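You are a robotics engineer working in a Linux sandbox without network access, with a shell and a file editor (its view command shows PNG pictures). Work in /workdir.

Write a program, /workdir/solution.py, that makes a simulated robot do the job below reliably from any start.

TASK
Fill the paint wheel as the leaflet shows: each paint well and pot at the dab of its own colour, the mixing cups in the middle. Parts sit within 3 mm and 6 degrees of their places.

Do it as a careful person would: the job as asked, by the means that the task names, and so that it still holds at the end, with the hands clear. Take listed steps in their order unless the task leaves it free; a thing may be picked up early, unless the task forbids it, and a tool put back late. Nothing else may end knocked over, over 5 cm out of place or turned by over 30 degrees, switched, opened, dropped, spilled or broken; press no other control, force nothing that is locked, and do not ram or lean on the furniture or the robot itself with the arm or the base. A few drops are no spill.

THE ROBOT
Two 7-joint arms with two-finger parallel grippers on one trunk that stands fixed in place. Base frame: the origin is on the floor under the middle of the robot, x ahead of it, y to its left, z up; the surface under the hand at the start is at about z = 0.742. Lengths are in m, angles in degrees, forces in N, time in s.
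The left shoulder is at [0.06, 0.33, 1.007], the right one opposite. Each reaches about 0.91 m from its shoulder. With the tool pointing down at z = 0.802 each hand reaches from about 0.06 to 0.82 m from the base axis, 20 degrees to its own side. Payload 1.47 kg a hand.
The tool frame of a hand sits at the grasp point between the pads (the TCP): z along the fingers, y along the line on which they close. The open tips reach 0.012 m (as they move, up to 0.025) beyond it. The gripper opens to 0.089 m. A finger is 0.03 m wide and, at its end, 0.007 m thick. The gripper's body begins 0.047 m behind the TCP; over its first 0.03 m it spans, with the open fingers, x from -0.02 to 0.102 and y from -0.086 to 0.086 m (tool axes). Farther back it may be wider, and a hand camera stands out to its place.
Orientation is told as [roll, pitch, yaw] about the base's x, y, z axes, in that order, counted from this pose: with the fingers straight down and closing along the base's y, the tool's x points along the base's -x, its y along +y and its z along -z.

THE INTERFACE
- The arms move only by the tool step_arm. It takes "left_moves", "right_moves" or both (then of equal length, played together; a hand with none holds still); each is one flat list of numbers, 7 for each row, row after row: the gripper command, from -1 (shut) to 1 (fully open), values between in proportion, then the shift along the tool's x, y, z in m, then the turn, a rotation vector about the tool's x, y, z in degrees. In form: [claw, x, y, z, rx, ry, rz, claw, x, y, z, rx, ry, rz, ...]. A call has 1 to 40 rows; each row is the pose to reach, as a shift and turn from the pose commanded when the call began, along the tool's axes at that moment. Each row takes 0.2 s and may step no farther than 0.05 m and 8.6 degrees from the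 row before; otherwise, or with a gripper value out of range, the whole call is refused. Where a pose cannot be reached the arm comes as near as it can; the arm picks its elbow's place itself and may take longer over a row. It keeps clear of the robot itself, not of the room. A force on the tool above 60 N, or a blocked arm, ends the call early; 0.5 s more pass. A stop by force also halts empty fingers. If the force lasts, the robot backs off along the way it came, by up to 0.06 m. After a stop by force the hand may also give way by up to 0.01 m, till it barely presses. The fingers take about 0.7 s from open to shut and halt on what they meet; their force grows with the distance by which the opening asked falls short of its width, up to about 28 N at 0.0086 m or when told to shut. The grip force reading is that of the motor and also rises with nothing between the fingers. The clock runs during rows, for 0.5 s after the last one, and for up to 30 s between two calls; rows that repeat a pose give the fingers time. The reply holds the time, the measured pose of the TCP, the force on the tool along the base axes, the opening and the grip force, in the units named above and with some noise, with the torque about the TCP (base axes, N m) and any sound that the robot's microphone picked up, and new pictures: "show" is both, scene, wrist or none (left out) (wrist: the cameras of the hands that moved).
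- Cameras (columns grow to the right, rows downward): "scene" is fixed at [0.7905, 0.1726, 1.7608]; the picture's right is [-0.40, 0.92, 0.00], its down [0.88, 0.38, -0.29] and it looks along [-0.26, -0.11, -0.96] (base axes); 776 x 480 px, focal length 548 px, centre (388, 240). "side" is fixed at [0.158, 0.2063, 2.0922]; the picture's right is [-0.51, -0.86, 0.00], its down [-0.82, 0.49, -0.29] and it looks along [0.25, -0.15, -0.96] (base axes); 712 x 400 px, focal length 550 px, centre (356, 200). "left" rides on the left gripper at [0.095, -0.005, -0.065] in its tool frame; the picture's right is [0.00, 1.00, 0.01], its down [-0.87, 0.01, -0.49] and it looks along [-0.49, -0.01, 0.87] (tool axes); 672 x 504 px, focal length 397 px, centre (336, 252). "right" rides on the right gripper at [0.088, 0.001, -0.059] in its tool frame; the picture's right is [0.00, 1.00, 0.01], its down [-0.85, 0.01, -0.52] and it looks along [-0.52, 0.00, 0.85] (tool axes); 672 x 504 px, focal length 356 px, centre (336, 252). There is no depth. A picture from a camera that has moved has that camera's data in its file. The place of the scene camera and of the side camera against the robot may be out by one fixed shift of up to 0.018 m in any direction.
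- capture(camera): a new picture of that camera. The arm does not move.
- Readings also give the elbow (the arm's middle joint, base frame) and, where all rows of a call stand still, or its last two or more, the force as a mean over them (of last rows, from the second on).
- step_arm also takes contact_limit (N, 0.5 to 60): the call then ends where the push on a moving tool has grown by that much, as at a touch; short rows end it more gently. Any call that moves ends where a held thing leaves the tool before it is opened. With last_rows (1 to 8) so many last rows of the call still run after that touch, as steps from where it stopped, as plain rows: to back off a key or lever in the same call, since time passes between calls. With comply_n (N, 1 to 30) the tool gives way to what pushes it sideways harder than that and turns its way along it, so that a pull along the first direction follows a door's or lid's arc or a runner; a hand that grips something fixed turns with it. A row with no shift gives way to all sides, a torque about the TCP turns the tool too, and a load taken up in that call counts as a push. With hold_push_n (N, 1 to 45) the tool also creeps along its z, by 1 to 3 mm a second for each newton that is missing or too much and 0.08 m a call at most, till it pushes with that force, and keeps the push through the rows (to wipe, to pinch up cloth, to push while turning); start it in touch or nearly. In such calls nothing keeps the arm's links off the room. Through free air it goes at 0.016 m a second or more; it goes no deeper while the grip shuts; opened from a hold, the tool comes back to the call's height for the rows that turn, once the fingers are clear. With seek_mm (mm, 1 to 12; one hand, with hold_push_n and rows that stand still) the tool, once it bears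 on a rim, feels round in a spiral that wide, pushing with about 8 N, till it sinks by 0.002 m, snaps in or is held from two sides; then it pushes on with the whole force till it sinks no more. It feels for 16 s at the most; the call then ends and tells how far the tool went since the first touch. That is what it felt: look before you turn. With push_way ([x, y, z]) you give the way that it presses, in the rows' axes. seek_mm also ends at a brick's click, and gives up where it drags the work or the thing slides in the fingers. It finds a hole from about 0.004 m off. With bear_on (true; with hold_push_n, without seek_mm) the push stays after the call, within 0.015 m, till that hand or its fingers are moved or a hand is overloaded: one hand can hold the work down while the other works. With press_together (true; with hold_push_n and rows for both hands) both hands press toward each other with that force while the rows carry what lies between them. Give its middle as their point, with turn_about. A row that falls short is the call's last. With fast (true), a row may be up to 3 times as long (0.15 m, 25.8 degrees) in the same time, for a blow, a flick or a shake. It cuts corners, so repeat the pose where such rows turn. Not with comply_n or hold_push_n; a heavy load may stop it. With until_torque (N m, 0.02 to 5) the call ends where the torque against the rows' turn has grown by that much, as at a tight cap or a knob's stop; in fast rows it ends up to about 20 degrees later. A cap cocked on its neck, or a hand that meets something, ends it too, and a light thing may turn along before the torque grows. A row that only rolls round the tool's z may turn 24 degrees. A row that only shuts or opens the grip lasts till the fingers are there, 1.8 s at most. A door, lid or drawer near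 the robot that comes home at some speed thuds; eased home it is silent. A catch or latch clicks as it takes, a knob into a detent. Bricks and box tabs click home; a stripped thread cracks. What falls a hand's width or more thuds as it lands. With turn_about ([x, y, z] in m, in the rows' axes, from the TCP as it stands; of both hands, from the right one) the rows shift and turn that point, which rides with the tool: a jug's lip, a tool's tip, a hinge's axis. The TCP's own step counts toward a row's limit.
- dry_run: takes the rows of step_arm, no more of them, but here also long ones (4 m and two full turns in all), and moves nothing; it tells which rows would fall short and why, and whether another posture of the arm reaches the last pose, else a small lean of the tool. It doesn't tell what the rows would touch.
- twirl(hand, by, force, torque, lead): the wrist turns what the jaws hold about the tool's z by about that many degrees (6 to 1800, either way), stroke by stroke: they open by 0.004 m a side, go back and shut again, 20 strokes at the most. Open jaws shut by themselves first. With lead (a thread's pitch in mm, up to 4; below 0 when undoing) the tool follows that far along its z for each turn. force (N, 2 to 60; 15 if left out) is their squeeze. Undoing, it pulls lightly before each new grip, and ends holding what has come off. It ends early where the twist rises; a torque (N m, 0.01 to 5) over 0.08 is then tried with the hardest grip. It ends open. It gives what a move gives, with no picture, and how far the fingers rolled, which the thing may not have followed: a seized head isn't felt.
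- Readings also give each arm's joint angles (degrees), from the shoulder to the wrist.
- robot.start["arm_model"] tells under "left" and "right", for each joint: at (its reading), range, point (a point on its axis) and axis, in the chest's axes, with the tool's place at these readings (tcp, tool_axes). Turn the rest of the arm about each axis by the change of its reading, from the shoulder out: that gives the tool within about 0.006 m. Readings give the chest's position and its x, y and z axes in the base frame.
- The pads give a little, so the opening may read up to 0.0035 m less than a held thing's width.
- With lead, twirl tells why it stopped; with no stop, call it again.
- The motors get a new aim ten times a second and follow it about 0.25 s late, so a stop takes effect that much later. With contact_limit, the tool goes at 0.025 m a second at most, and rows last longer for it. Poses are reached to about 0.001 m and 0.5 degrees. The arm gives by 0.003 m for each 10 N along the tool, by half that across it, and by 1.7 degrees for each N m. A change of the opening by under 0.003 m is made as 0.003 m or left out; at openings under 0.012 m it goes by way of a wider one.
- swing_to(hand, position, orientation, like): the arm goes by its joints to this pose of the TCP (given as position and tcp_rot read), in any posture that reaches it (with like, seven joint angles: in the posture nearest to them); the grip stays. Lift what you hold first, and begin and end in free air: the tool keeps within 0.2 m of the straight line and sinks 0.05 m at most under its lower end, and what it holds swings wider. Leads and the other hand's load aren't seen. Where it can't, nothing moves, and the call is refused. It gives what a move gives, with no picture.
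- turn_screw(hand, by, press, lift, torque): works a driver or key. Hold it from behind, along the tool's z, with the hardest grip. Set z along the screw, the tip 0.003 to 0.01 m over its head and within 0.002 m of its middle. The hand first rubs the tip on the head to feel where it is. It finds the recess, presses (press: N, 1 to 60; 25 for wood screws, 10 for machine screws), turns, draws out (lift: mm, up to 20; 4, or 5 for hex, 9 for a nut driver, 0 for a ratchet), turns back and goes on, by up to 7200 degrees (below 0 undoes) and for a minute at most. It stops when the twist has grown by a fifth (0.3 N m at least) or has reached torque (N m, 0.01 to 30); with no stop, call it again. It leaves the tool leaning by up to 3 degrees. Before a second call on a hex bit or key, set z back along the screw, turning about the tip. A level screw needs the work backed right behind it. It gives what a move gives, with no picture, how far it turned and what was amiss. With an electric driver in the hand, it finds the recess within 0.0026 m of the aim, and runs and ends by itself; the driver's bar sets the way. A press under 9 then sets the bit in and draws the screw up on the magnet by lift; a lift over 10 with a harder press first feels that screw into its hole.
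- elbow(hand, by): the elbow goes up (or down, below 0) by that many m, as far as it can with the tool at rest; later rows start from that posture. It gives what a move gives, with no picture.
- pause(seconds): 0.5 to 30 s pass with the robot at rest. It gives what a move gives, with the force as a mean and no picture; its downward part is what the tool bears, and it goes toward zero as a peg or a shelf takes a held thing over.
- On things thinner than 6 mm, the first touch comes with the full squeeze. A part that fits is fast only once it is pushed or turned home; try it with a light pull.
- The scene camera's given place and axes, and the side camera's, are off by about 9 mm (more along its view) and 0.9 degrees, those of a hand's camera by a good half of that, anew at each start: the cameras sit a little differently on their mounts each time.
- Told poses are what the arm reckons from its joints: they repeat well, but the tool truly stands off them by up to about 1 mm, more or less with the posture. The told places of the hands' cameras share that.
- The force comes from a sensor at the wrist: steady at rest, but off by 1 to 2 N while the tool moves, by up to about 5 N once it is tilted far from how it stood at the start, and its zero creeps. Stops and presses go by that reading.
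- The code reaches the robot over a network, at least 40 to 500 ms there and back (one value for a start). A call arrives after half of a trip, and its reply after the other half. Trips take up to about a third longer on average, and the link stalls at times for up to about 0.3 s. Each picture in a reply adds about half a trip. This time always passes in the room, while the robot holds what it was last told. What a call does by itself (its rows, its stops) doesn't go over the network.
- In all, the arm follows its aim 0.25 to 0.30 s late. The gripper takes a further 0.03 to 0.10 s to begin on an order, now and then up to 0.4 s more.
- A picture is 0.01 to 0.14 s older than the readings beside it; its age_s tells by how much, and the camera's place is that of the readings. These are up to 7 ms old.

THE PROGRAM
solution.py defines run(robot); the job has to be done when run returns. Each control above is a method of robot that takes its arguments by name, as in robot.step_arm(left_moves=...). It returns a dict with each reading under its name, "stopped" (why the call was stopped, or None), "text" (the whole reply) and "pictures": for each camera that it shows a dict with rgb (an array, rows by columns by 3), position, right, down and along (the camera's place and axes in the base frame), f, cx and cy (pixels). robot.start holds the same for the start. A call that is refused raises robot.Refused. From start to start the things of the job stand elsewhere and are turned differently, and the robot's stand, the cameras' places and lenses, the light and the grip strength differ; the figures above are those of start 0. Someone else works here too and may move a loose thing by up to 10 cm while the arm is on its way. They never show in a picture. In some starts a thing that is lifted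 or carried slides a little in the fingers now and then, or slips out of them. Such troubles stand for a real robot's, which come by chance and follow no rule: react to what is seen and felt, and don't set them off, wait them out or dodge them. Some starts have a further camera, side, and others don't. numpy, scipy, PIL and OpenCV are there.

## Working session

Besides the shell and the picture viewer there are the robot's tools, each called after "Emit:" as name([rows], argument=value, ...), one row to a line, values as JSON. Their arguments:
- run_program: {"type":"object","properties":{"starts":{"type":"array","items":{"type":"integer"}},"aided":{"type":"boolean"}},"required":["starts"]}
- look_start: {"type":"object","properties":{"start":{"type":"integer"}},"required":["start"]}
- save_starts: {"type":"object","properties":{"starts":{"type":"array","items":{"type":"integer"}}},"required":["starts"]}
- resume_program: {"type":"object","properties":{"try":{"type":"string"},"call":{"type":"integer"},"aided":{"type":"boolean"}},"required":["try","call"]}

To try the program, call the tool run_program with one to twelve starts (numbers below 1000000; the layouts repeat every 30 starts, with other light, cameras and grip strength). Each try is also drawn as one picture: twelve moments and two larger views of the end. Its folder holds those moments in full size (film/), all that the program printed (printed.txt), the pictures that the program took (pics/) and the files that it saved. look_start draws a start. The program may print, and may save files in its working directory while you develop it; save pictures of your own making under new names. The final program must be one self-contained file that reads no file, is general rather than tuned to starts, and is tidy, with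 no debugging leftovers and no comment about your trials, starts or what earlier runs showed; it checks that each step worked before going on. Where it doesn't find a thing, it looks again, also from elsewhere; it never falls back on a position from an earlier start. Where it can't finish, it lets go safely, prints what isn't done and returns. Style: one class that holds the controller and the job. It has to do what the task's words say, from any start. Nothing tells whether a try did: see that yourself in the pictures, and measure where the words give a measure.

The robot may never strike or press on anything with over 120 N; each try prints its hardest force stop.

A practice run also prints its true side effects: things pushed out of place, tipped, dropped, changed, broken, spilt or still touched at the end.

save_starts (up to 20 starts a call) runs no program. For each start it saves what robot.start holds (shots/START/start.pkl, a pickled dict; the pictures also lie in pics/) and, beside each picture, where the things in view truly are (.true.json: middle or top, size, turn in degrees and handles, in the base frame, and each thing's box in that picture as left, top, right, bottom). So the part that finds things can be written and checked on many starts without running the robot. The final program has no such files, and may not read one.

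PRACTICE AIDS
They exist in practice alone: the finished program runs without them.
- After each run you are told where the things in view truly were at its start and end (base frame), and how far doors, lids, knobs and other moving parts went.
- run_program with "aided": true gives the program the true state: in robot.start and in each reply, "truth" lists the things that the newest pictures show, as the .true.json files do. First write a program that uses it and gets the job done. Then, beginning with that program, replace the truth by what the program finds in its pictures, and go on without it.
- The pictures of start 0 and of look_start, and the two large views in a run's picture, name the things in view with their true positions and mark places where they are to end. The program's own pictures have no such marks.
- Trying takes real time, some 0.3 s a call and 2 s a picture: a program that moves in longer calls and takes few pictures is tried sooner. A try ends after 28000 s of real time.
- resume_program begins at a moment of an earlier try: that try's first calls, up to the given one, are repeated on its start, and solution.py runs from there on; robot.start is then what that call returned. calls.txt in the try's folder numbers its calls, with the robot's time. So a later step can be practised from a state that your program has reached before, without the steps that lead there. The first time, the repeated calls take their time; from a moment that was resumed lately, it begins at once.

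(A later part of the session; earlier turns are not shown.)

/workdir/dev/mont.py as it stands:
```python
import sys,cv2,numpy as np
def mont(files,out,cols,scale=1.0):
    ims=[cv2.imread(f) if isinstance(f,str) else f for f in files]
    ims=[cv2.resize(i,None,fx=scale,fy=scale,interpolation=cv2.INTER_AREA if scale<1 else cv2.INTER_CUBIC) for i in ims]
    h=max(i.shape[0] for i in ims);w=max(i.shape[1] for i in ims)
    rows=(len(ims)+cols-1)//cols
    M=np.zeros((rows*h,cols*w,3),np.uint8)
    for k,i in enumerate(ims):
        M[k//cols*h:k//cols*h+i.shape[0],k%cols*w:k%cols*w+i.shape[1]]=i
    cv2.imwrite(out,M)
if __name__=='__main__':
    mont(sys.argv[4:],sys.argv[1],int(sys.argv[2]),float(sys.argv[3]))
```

View /workdir/view/a.png

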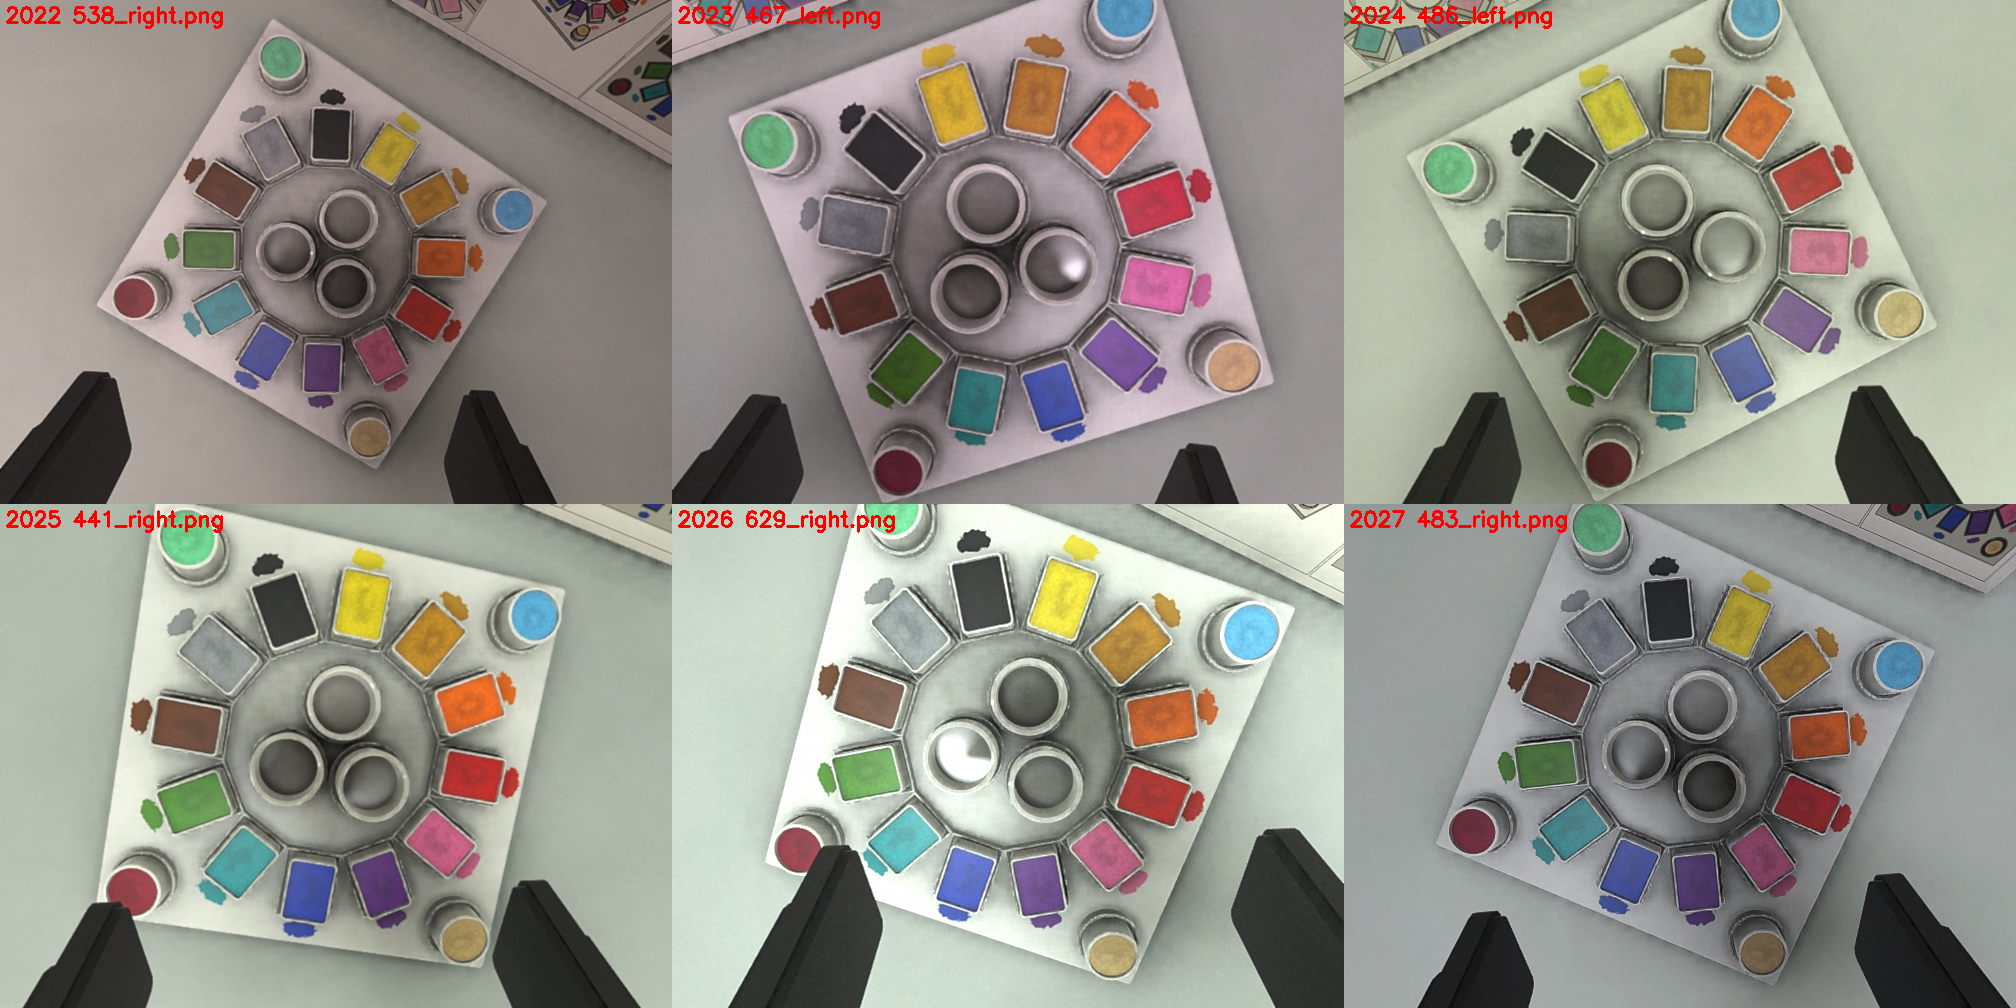

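View /workdir/view/b.png

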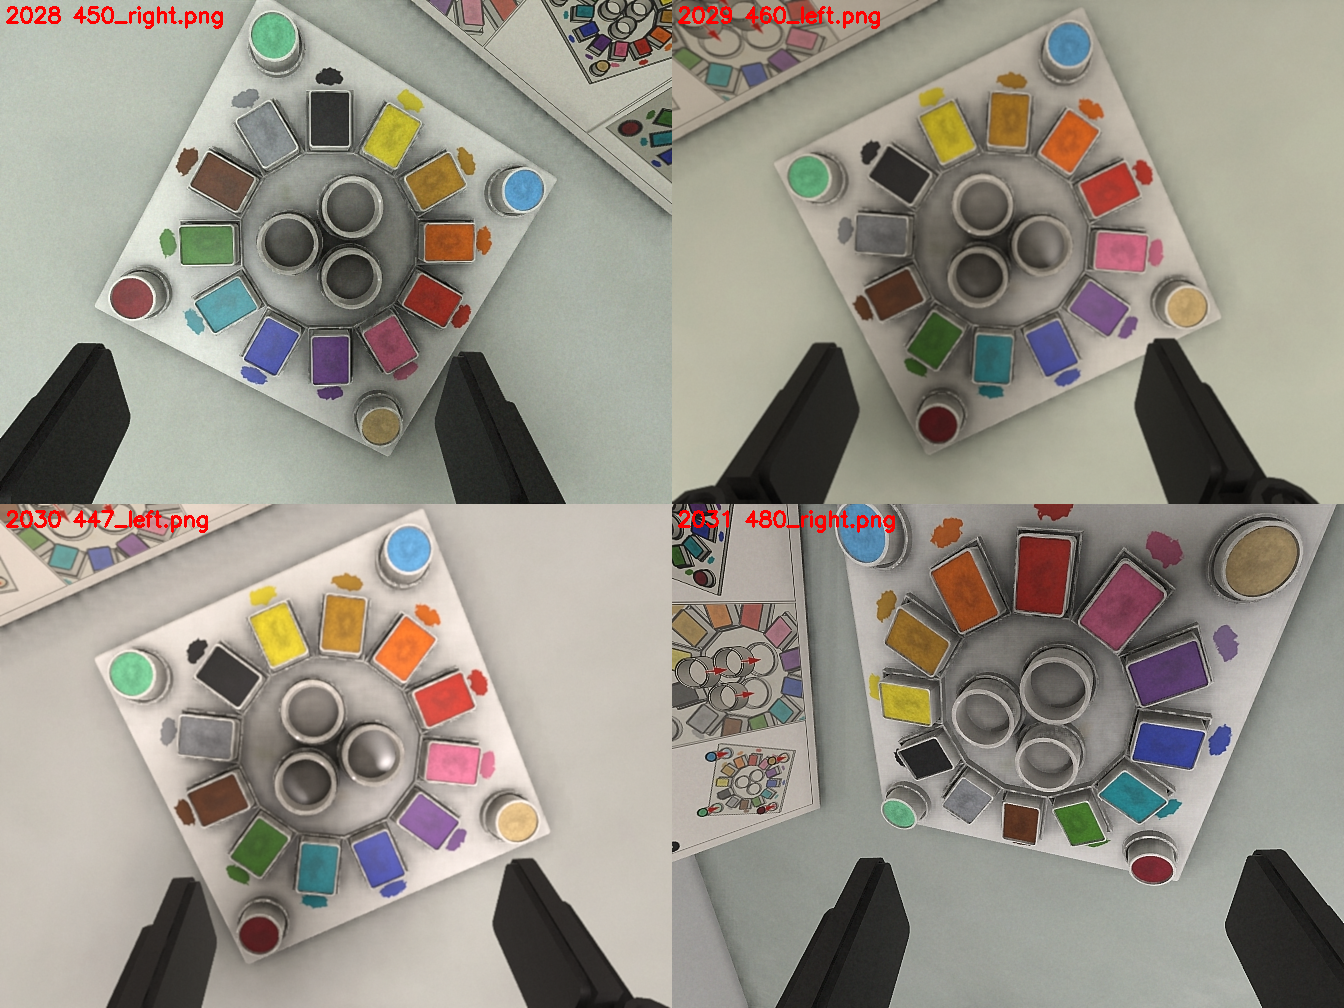

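View /workdir/view/c.png

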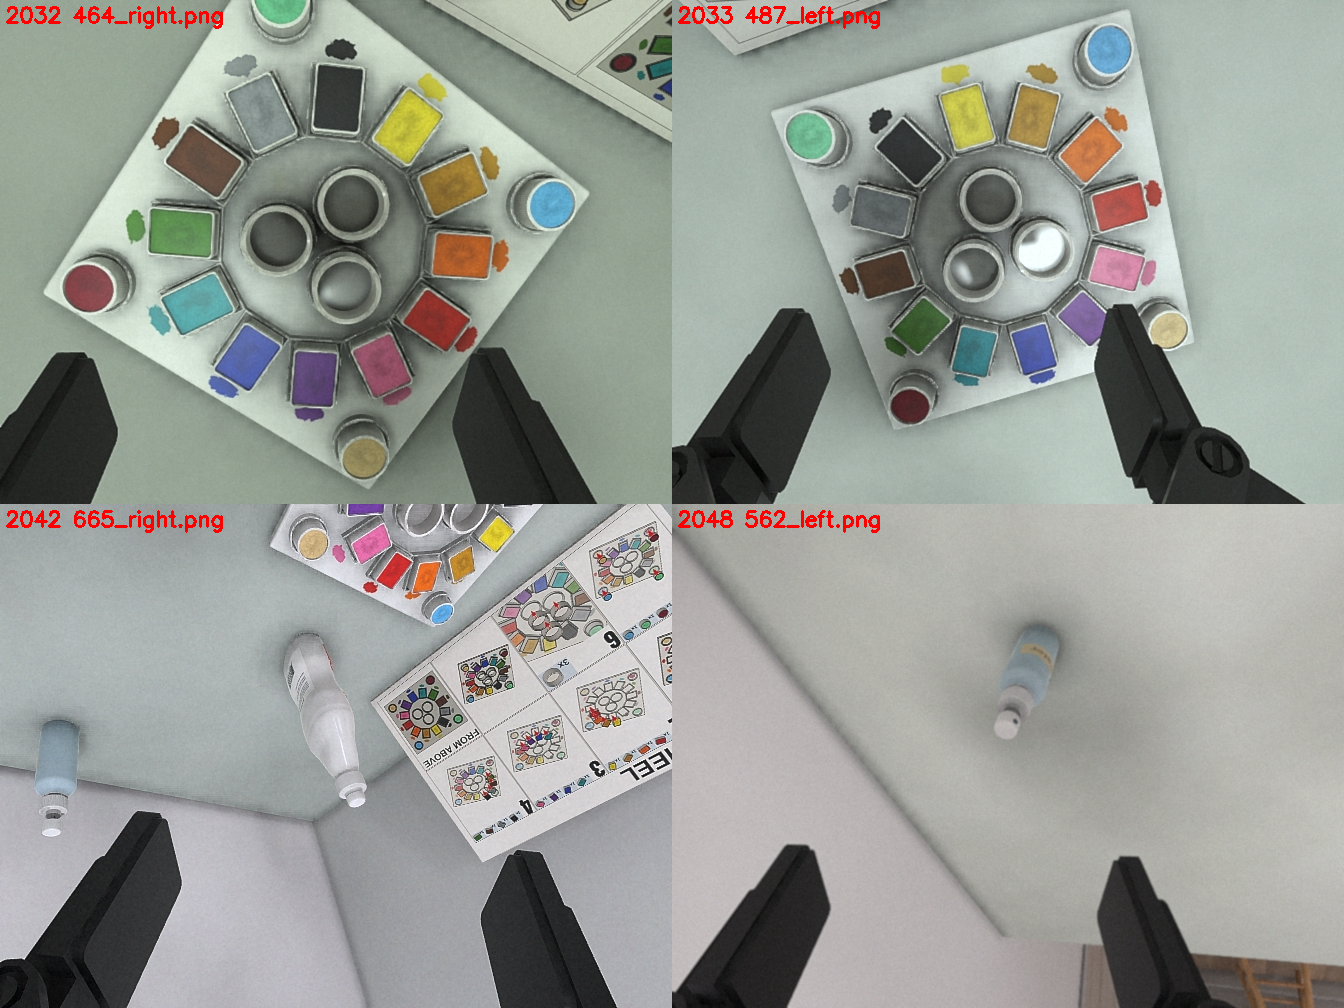

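```bash
cd /workdir && sed -n 1,330p solution.py
```

```text
"""Fills the paint wheel in the leaflet's order: paint wells, gouache pots, mixing cups.

Lengths are in metres and angles in degrees. The pose of a hand is the array
[x, y, z, lean along x, lean along y, heading]: the lean tips the fingers away
from straight down, the heading points to the camera's side of the hand. The
pose of a thing is a pair (middle of its top, rotation matrix).
"""
from contextlib import suppress
from types import SimpleNamespace as Record

import cv2
import numpy as np
from scipy import ndimage
from scipy.optimize import least_squares, linear_sum_assignment
from scipy.sparse.csgraph import dijkstra
from scipy.spatial.distance import cdist
from scipy.spatial.transform import Rotation

# The kit at its nominal size; its actual scale is measured.
HALF = {"well": (0.020, 0.015), "pot": (0.017, 0.017), "cup": (0.022, 0.022)}
HEIGHT = {"well": 0.0186, "pot": 0.021, "cup": 0.024}
RIM = {"well": 0.0013, "pot": 0.002, "cup": 0.0032}
# A part's edges as seen from its side: the insets of the rim's far and near edge and of the foot, the rim's rise.
EDGES = {"well": (0.0001, 0.0014, 0.0002, 0), "pot": (0.0005, 0.0022, 0.0004, 0),
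         "cup": (0.0013, 0.0016, 0.0006, 0.001)}
WELL_DIAGONAL, CORNER_TURN = 0.048, 54.5
PLATE_HALF, PLATE_HEIGHT, WALL_HEIGHT = 0.135, 0.012, 0.007
CREST, CHAMFER_FOOT, WALL_WIDTH, PLAY = 0.0063, 0.0052, 0.0028, 0.0004
WELL_CIRCLE, DAB_CIRCLE, POT_CIRCLE, CUP_CIRCLE = 0.090, 0.1255, 0.1485, 0.031
LEAFLET_WIDTH, LEAFLET_LENGTH, LEAFLET_SLOPE = 0.42, 0.297, 62.0

# Each paint: its kind of part, the bearing of its dab on the wheel, its colour against white.
PAINTS = {
    "scarlet": ("well", 0, (0.95, 0.25, 0.23)),
    "orange": ("well", 30, (1.10, 0.53, 0.23)),
    "ochre": ("well", 60, (0.93, 0.68, 0.28)),
    "lemon yellow": ("well", 90, (1.10, 1.02, 0.28)),
    "lamp black": ("well", 120, (0.24, 0.24, 0.25)),
    "pale grey": ("well", 150, (0.68, 0.71, 0.74)),
    "umber": ("well", 180, (0.52, 0.33, 0.26)),
    "sap green": ("well", 210, (0.38, 0.65, 0.26)),
    "turquoise": ("well", 240, (0.23, 0.73, 0.79)),
    "ultramarine": ("well", 270, (0.27, 0.35, 0.87)),
    "violet": ("well", 300, (0.53, 0.32, 0.71)),
    "rose": ("well", 330, (1.06, 0.55, 0.77)),
    "sky blue": ("pot", 45, (0.46, 0.74, 0.96)),
    "mint green": ("pot", 135, (0.51, 0.87, 0.68)),
    "crimson": ("pot", 225, (0.54, 0.20, 0.25)),
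    "sand": ("pot", 315, (0.93, 0.82, 0.62)),
}
CUP_COLOUR = (0.52, 0.52, 0.52)
# The whiteness from which a face counts as a part's bottom.
BLANK = {"well": 0.87, "pot": 0.87, "cup": 0.93}
LEAFLET_STEPS = (
    ("scarlet", "orange", "ochre", "lemon yellow"),
    ("turquoise", "ultramarine", "violet", "rose"),
    ("lamp black", "pale grey", "umber", "sap green"),
    ("sand", "crimson", "mint green", "sky blue"),
    ("mixing",),
)

# The space over the table in which things are sought.
SPACE_LOW, SPACE_HIGH, CELL, TALLEST = np.array([0.24, -0.72]), np.array([1.04, 0.72]), 0.008, 0.26
# Bottles and jars that may stand in the way: the radii of their caps or mouths, and of their bodies at most.
CAP_RADII, BOTTLE_RADIUS = (0.009, 0.03), 0.04

# The robot.
HANDS = {"left": 1, "right": -1}
USUAL_TABLE, NEAREST_WALL = 0.742, 0.475
UPPER_ARM, FOREARM, FOREARM_BEND, WRIST_OFFSET, HAND_LENGTH = 0.2977, 0.3512, 12.75, 0.076, 0.247
FULL_OPENING, FINGER_HALF_WIDTH, FINGER_THICKNESS = 0.089, 0.015, 0.007
HOVER, SURVEY_HEIGHT = 0.065, 0.3
ROW = np.array([0.04, 0.04, 0.04, 6.8, 6.8, 6.8])
# Balls (x, y, z, radius; tool axes) that hold the hand. The first one holds the fingers.
HAND_BALLS = np.array([
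    (0, 0, 0.005, 0.042), (0, 0.055, -0.047, 0.028), (0, -0.055, -0.047, 0.028),
    (0, 0.022, -0.078, 0.038), (0, -0.022, -0.078, 0.038), (0, 0.012, -0.125, 0.042),
    (0, -0.012, -0.125, 0.042), (0, 0, -0.172, 0.05), (0, 0, -0.215, 0.044),
    (0, 0, -0.258, 0.044), (-0.04, 0, -0.1, 0.03), (0.058, 0, -0.105, 0.02),
])
# Ways to grip: the lean about the jaws' axis, the shift along the part, the share of its free height.
GRIP_WAYS = (-14, -7, 0, 7, 14, 21, 28, 35, 40, 44, 48, 52), (-0.009, -0.004, 0, 0.004), (0.83, 0.6)
# Ways to grip a toppled part: the lean, and how far the fingers end beside and beyond its middle.
RIGHTING_WAYS = range(-180, 180, 6), (-0.008, 0, 0.008), (-0.007, 0.002, 0.008)
# Tilts at which a toppled part may be set down, the best first: it then settles on the nearest face.
RIGHTING_TILTS = 0, 32, 90, 108, 180
SQUEEZE, REGRIP_COST = 0.008, 2.0
UP = np.array([0.0, 0.0, 1.0])
LIFT = np.array([0.0, 0.0, 1.0, 0.0, 0.0, 0.0])
# Poses (x, y, lean along x, heading) from which the left hand surveys its side; the right one mirrors them.
SURVEY = ((0.50, 0.14, 0, -165), (0.60, 0.16, 10, -90), (0.74, 0.28, 30, 0), (0.62, 0.22, 10, 80), (0.50, 0.30, 22, 0))
# Rounds of looking for a lost part: the hand's twists and leans, and how far under the place its camera aims.
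LOOKING_ROUNDS = (((0, 100, -100), (24, 12, 12), 0), ((-145, -65, 0, 65, 145), (12, 0, 0, 0, 12), 0.07))


class PaintWheelJob:
    """The controller of both arms, what is known about the table, and the job itself."""

    def __init__(self, robot):
        self.robot = robot
        self.reading = robot.start
        self.chest = np.array(robot.start["chest position"], float)
        self.arm_model = robot.start["arm_model"]
        self.shoulder = {hand: self.chest + self.arm_model[hand]["point"][0] for hand in HANDS}
        self.jaws = {hand: FULL_OPENING for hand in HANDS}
        self.fixed_cameras = [name for name in robot.start["pictures"] if name not in HANDS]
        self.mount = {name: np.zeros(6) for name in robot.start["pictures"]}
        self.cast = {name: np.ones(3) for name in robot.start["pictures"]}
        self.camera_in_hand = {hand: self.camera_line(hand) for hand in HANDS}
        self.random = np.random.default_rng(0)
        self.table, self.scale = USUAL_TABLE, 1.0
        self.wheel = self.leaflet = self.front = None
        self.tall, self.set_aside = np.ones((1, 1, 1)), []
        self.walls = [(self.toward(side), NEAREST_WALL) for side in (90, 270)]
        self.seats = [self.new_seat(name, kind, bearing) for name, (kind, bearing, _) in PAINTS.items()]
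        self.seats += [self.new_seat("mixing", "cup", bearing) for bearing in (90, 210, 330)]
        self.parts = [Record(name=seat.name, kind=seat.kind, pose=None, seat=None, lost_at=None, failed_moves=[])
                      for seat in self.seats]

    # ------------------------------------------------------------------ geometry

    @staticmethod
    def turn(vector):
        return Rotation.from_rotvec(vector, degrees=True).as_matrix()

    @staticmethod
    def unit(vectors):
        return vectors / (np.linalg.norm(vectors, axis=-1, keepdims=True) + 1e-12)

    @staticmethod
    def toward(bearing):
        """Level unit vectors with these bearings."""
        angle = np.radians(bearing)
        return np.stack([np.cos(angle), np.sin(angle), np.zeros_like(angle)], -1)

    @staticmethod
    def bearing(vectors):
        return np.degrees(np.arctan2(vectors[..., 1], vectors[..., 0]))

    @staticmethod
    def wrap(angle, period=360.0):
        return (angle + period / 2) % period - period / 2

    @staticmethod
    def tilt(rotation):
        """The angle between the z axis and the vertical."""
        return np.degrees(np.arccos(np.clip(rotation[..., 2, 2], -1, 1)))

    def levelling(self, rotation):
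        """The shortest turn that stands a thing with these axes upright."""
        return self.turn(self.unit(np.cross(rotation[:, 2], UP)) * self.tilt(rotation))

    @staticmethod
    def combinations(*axes):
        """One row for each combination of the values on the axes."""
        return np.stack(np.meshgrid(*axes, indexing="ij"), -1).reshape(-1, len(axes)).astype(float)

    def new_seat(self, name, kind, bearing):
        """A seat with the places of its middle and its dab in the wheel's nominal frame."""
        circle = {"well": WELL_CIRCLE, "pot": POT_CIRCLE, "cup": CUP_CIRCLE}[kind]
        way = self.toward(bearing)
        return Record(name=name, kind=kind, bearing=bearing, middle=circle * way,
                      dab=(DAB_CIRCLE if kind == "well" else circle) * way)

    def on_wheel(self, points):
        """Base-frame places of points given in the wheel's nominal frame."""
        return self.wheel[0] + self.scale * points @ self.wheel[1].T

    def seated_pose(self, seat):
        top = self.on_wheel(seat.middle + HEIGHT[seat.kind] * UP)
        return top, self.wheel[1] @ self.turn(seat.bearing * UP)

    def outline(self, kind, count=24, spread=0.78):
        """Points round a part of nominal size, with their outward normals."""
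        length, width = HALF[kind]
        if kind != "well":
            normals = self.toward(np.arange(count) * 360 / count)
            return length * normals, normals
        normals = np.repeat(self.toward(np.arange(4) * 90.0), count // 4, 0)
        along = np.tile(np.linspace(-spread, spread, count // 4), 4)[:, None]
        return (normals + along * np.cross(UP, normals)) * (length, width, 0), normals

    def rim_model(self, kind):
        """The bright rim of a part: points on its inner and outer edge, and its tangents."""
        points, normals = self.outline(kind, 40)
        return np.stack([(points - RIM[kind] * normals) * self.scale, points * self.scale,
                         np.cross(UP, normals)])

    def edge_model(self, kind, pose, eye):
        """A part's silhouette from the eye, and the near inner edge of its rim, in the form of rim_model."""
        points, normals = self.outline(kind, 40)
        far, near, foot, rise = EDGES[kind]
        eye = (eye - pose[0]) @ pose[1] / self.scale
        facing, tangents = ((eye - points) * normals).sum(1) > 0, np.cross(UP, normals)
        pieces = [(points - far * normals + rise * UP, facing != (eye[2] > 0)),
                  (points - foot * normals - HEIGHT[kind] * UP, facing != (eye[2] < -HEIGHT[kind])),
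                  (points - near * normals + rise * UP, (normals @ self.unit(eye) > -0.2) & (eye[2] > 0))]
        return np.concatenate([np.stack([spots * self.scale] * 2 + [tangents])[:, shown] for spots, shown in pieces], 1)

    def body_model(self, kind):
        """A part round its middle: edge points with their tangents and both normals; face points with normals."""
        (points, normals), half = self.outline(kind, 16, 0.7), np.r_[HALF[kind], HEIGHT[kind] / 2]
        ends = [np.tile(side * UP, (len(points), 1)) for side in (1, -1)]
        edges = [((points + half * end) * self.scale, np.cross(UP, normals), normals, end) for end in ends]
        faces = [((0.45 * points + half * end)[::2] * self.scale, end[::2]) for end in ends]
        faces.append((self.outline(kind, 16, 0.45)[0] * self.scale, normals))
        if kind == "well":
            posts = self.combinations((-1, 1), (-1, 1), (-0.6, 0, 0.6))
            edges.append((posts * half * self.scale, 0 * posts + UP, posts * (1, 0, 0), posts * (0, 1, 0)))
        return np.concatenate(edges, 1), np.concatenate(faces, 1)

    def upended(self, kind, pose):
        """The pose of a part that fills the same space with its top and bottom exchanged."""
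        return pose[0] - HEIGHT[kind] * self.scale * pose[1][:, 2], pose[1] * (1, -1, -1)

    def wall_model(self, scale):
        """The bright tops of the seats' walls, in the form of rim_model."""
        pieces = []
        for seat in self.seats:
            rotation = self.turn(seat.bearing * UP)
            points, normals = (item @ rotation.T for item in self.outline(seat.kind, 20, 0.6))
            inner = seat.middle + points + PLAY * normals
            outer = inner + WALL_WIDTH * normals
            pieces.append(np.stack([(inner + CHAMFER_FOOT * UP) * scale, (outer + CREST * UP) * scale,
                                    np.cross(UP, normals)]))
        return np.concatenate(pieces, 1)

    def hull(self, kind, pose, grow=0.0):
        """Points whose convex hull is the body of a part."""
        points, normals = self.outline(kind, 16, 1.0)
        top = points * self.scale + grow * normals
        return pose[0] + np.vstack([top, top - HEIGHT[kind] * self.scale * UP]) @ pose[1].T

    # ------------------------------------------------------------------ pictures

    def new_view(self, camera, picture):
        """A picture with its camera's geometry and a mask of what the robot doesn't hide."""
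        axes = np.stack([picture["right"], picture["down"], picture["along"]], 1)
        rgb = np.asarray(picture["rgb"], np.float32)
        view = Record(camera=camera, rgb=rgb, focal=float(picture["f"]),
                      centre=np.array([picture["cx"], picture["cy"]]) - 0.5,
                      told=(np.array(picture["position"], float), Rotation.from_matrix(axes).as_matrix()),
                      pale=np.log((rgb / self.cast[camera]).min(2).astype(np.float32) + 60),
                      clear=np.zeros(rgb.shape[:2], np.float32))
        self.set_mount(view, self.mount[camera])
        view.clear[2:-2, 2:-2] = 1
        for hand in HANDS:
            if hand == camera:
                for finger in self.finger_boxes(hand):
                    self.blot(view, view.clear, finger)
            else:
                ball = self.unit(self.combinations(*[(-1, -0.4, 0.4, 1)] * 3))
                for middle, radius in zip(*self.present_balls(hand)):
                    self.blot(view, view.clear, middle + (radius + 0.012) * ball)
        return view

    def set_mount(self, view, error):
        """Corrects the told place of a view's camera by a shift and a turn in its own axes."""
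        view.place = view.told[0] + view.told[1] @ error[:3]
        view.axes = view.told[1] @ self.turn(error[3:])

    def look(self, camera):
        return self.new_view(camera, self.robot.capture(camera=camera)["pictures"][camera])

    @staticmethod
    def project(view, points):
        local = (points - view.place) @ view.axes
        return local[..., :2] / np.maximum(local[..., 2:], 1e-3) * view.focal + view.centre

    @staticmethod
    def sample(image, pixels):
        """The image's values at these pixels; zero outside it."""
        flat = np.clip(pixels.reshape(-1, 2), -9, 9999).astype(np.float32)
        sheet = np.pad(flat, ((0, 2048 - len(flat) % 2048), (0, 0))).reshape(-1, 2048, 2)
        values = cv2.remap(image, sheet, None, cv2.INTER_LINEAR)
        return values.reshape(-1, *image.shape[2:])[:len(flat)].reshape(pixels.shape[:-1] + image.shape[2:])

    def sees(self, view, points):
        return self.sample(view.clear, self.project(view, points)) > 0.99

    def blot(self, view, mask, points):
        """Clears the mask where the convex body round the points appears."""
        points = points[(points - view.place) @ view.axes[:, 2] > 0.02]
        if len(points) > 2:
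            cv2.fillConvexPoly(mask, cv2.convexHull(self.project(view, points).round().astype(np.int32)), 0)

    def sheet(self, low, high, height, step):
        """A level grid of points; its rows follow x and its columns y."""
        xs, ys = np.arange(low[0], high[0], step), np.arange(low[1], high[1], step)
        return self.combinations(xs, ys, [height]).reshape(len(xs), len(ys), 3)

    @staticmethod
    def shifted_mean(layers, offsets, border):
        """The mean of the layers, each read at its own offset; a border is cut off all round."""
        shape = np.array(layers[0].shape) - 2 * border
        total = np.zeros(shape, layers[0].dtype)
        for layer, corner in zip(layers, np.round(offsets).astype(int) + border):
            total += layer[tuple(map(slice, corner, corner + shape))]
        return total / np.float32(len(layers))

    @staticmethod
    def structure(view):
        """A picture's structure tensor, scaled so that a clean edge has trace one."""
        logs = cv2.GaussianBlur(np.log(view.rgb + 150), (0, 0), 1.2)
        across, down = cv2.Sobel(logs, -1, 1, 0), cv2.Sobel(logs, -1, 0, 1)
        tensor = cv2.GaussianBlur(np.stack([across ** 2, across * down, down ** 2], 2).sum(3), (0, 0), 1.8)
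        trace = tensor[..., 0] + tensor[..., 2]
        noise = 5 * np.percentile(trace, 30) + 0.05 * cv2.dilate(trace, np.ones((25, 25))) + 2e-5
        return tensor * (view.clear / (trace + noise))[..., None]

    def edge_field(self, views, points):
        """The views' mean structure tensor at points that lie close together, and how plain they look."""
        tensor, count = 0, 0
        for view in views:
            pixels = self.project(view, points)
            ray = (self.project(view, points.reshape(-1, 3).mean(0)) - view.centre) / view.focal
            across, down = self.unit(view.axes.T[:2] - np.outer(ray, view.axes[:, 2]))
            terms = np.outer(across, across), 2 * np.outer(across, down), np.outer(down, down)
            tensor = tensor + self.sample(self.structure(view), pixels) @ np.float32(terms).reshape(3, 9)
            count = count + self.sample(view.clear, pixels)
        plain = np.maximum(count - tensor[..., ::4].sum(-1), 0)
        return Record(tensor=tensor / (count[..., None] + 1), plain=plain / (count + 1))

    @staticmethod
    def edge_strength(field, way):
        """From 0 to 1, how clearly a field has an edge that runs this way through each point."""
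        return np.maximum(field.tensor @ np.float32(np.eye(3) - 4 * np.outer(way, way)).ravel(), 0)

    def find_ridges(self, view, model, pose, reach, clear):
        """Seeks each piece of a bright ridge near where the pose puts it; one without width is an edge."""
```

```bash
cd /workdir && cat > /tmp/m2.py <<'E'
import sys,glob,cv2
sys.path.insert(0,'dev')
from mont import mont
ims=[]
for d in ('runs/027_start2042','runs/027_start2048'):
    for f in sorted(glob.glob(d+'/pics/*.png'))[-20:]:
        im=cv2.imread(f); im=cv2.resize(im,(336,252)); cv2.putText(im,d.split('start')[1]+' '+f.split('/')[-1],(5,16),0,0.5,(0,0,255),1); ims.append(im)
mont(ims,'view/a.png',8,0.7)
E
python3 /tmp/m2.py; grep -n "    def " solution.py | sed -n '75,200p'
```

```text
827:    def pose_from(self, place, axes, heading):
835:    def hand_pose(self, hand):
842:    def tip_length(opening):
846:    def finger_boxes(self, hand):
854:    def finger_points(self, openings):
863:    def camera_line(self, hand):
869:    def posture(self, hand, poses):
894:    def arm_balls(self, hand, arm):
911:    def chain(self, hand, joints):
926:    def present_balls(self, hand):
933:    def outside(first, second):
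937:    def leaflet_gap(self, points):
944:    def room_gap(self, points):
953:    def edge_gap(self, points):
957:    def bottle_gap(self, points, cap):
961:    def kit_gap(self, points, but):
978:    def freedom(self, hand, poses, gripping=False):
1001:    def other(hand):
1005:    def line(start, goal, stride=1.0):
1010:    def route(self, hand, start, goal):
1015:        def free(poses, margin):
1039:    def step(self, hand, poses, **options):
1051:    def set_jaws(self, hand, opening):
1055:    def solve_joints(self, hand, joints, target, movable=1):
1068:    def joint_gap(self, hand, joints):
1073:    def raise_elbow(self, hand, allowed=0.018):
1093:    def safe_rows(self, hand, poses):
1102:    def travel(self, hand, goal):
1114:    def rest_pose(self, hand):
1118:    def park(self, hand):
1125:    def grip_ways(self, kind, righting):
1137:    def grip_site(self, hand, part, pose, ways):
1176:    def sites(self, part, pose, righting=False):
1180:    def best_move(part, starts, ends, target, seat=None):
1192:    def free_spots(self, part, count, tilt=0):
1201:    def seating_move(self, part, seat):
1213:    def righting_move(self, part):
1223:    def plan_move(self, part, seat):
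1233:    def survey_views(self, hand):
1241:    def close_views(self, hand, place, twists, leans=(12,)):
1261:    def take_stock(self):
1295:    def seated(self):
1298:    def follow_wheel(self, view, hidden=()):
1316:    def sits_in(self, view, seat):
1322:    def fills(self, seat, pose):
1326:    def nearer_hand(self, place):
1330:    def lose(part, place):
1334:    def look_round(self, part, place):
1344:    def place_by(self, views, part, place):
1354:    def search(self, part):
1371:    def still_there(self, hand, part):
1382:    def approach(self, move):
1398:    def take(self, move):
1417:    def holds(self, move):
1421:    def rise(self, hand):
1425:    def held_pose(self, view, move, level, downward):
1443:    def aim(self, move, held):
1454:    def lower(self, move):
1476:    def wriggle(self, hand, radius, force):
1482:    def let_go(self, hand):
1490:    def put(self, move):
1517:    def find_cap(self, place):
1534:    def mark_bottle(self, cap, present):
1542:    def bottle_route(self, hand, cap, goals):
1558:    def shift_bottle(self, cap, goals):
1577:    def make_way(self, part, seat):
1595:    def put_back(self, bottle):
1606:    def fill(self, seat):
1624:    def inspect(self):
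1635:    def fill_wheel(self):
1646:    def run(self):
```

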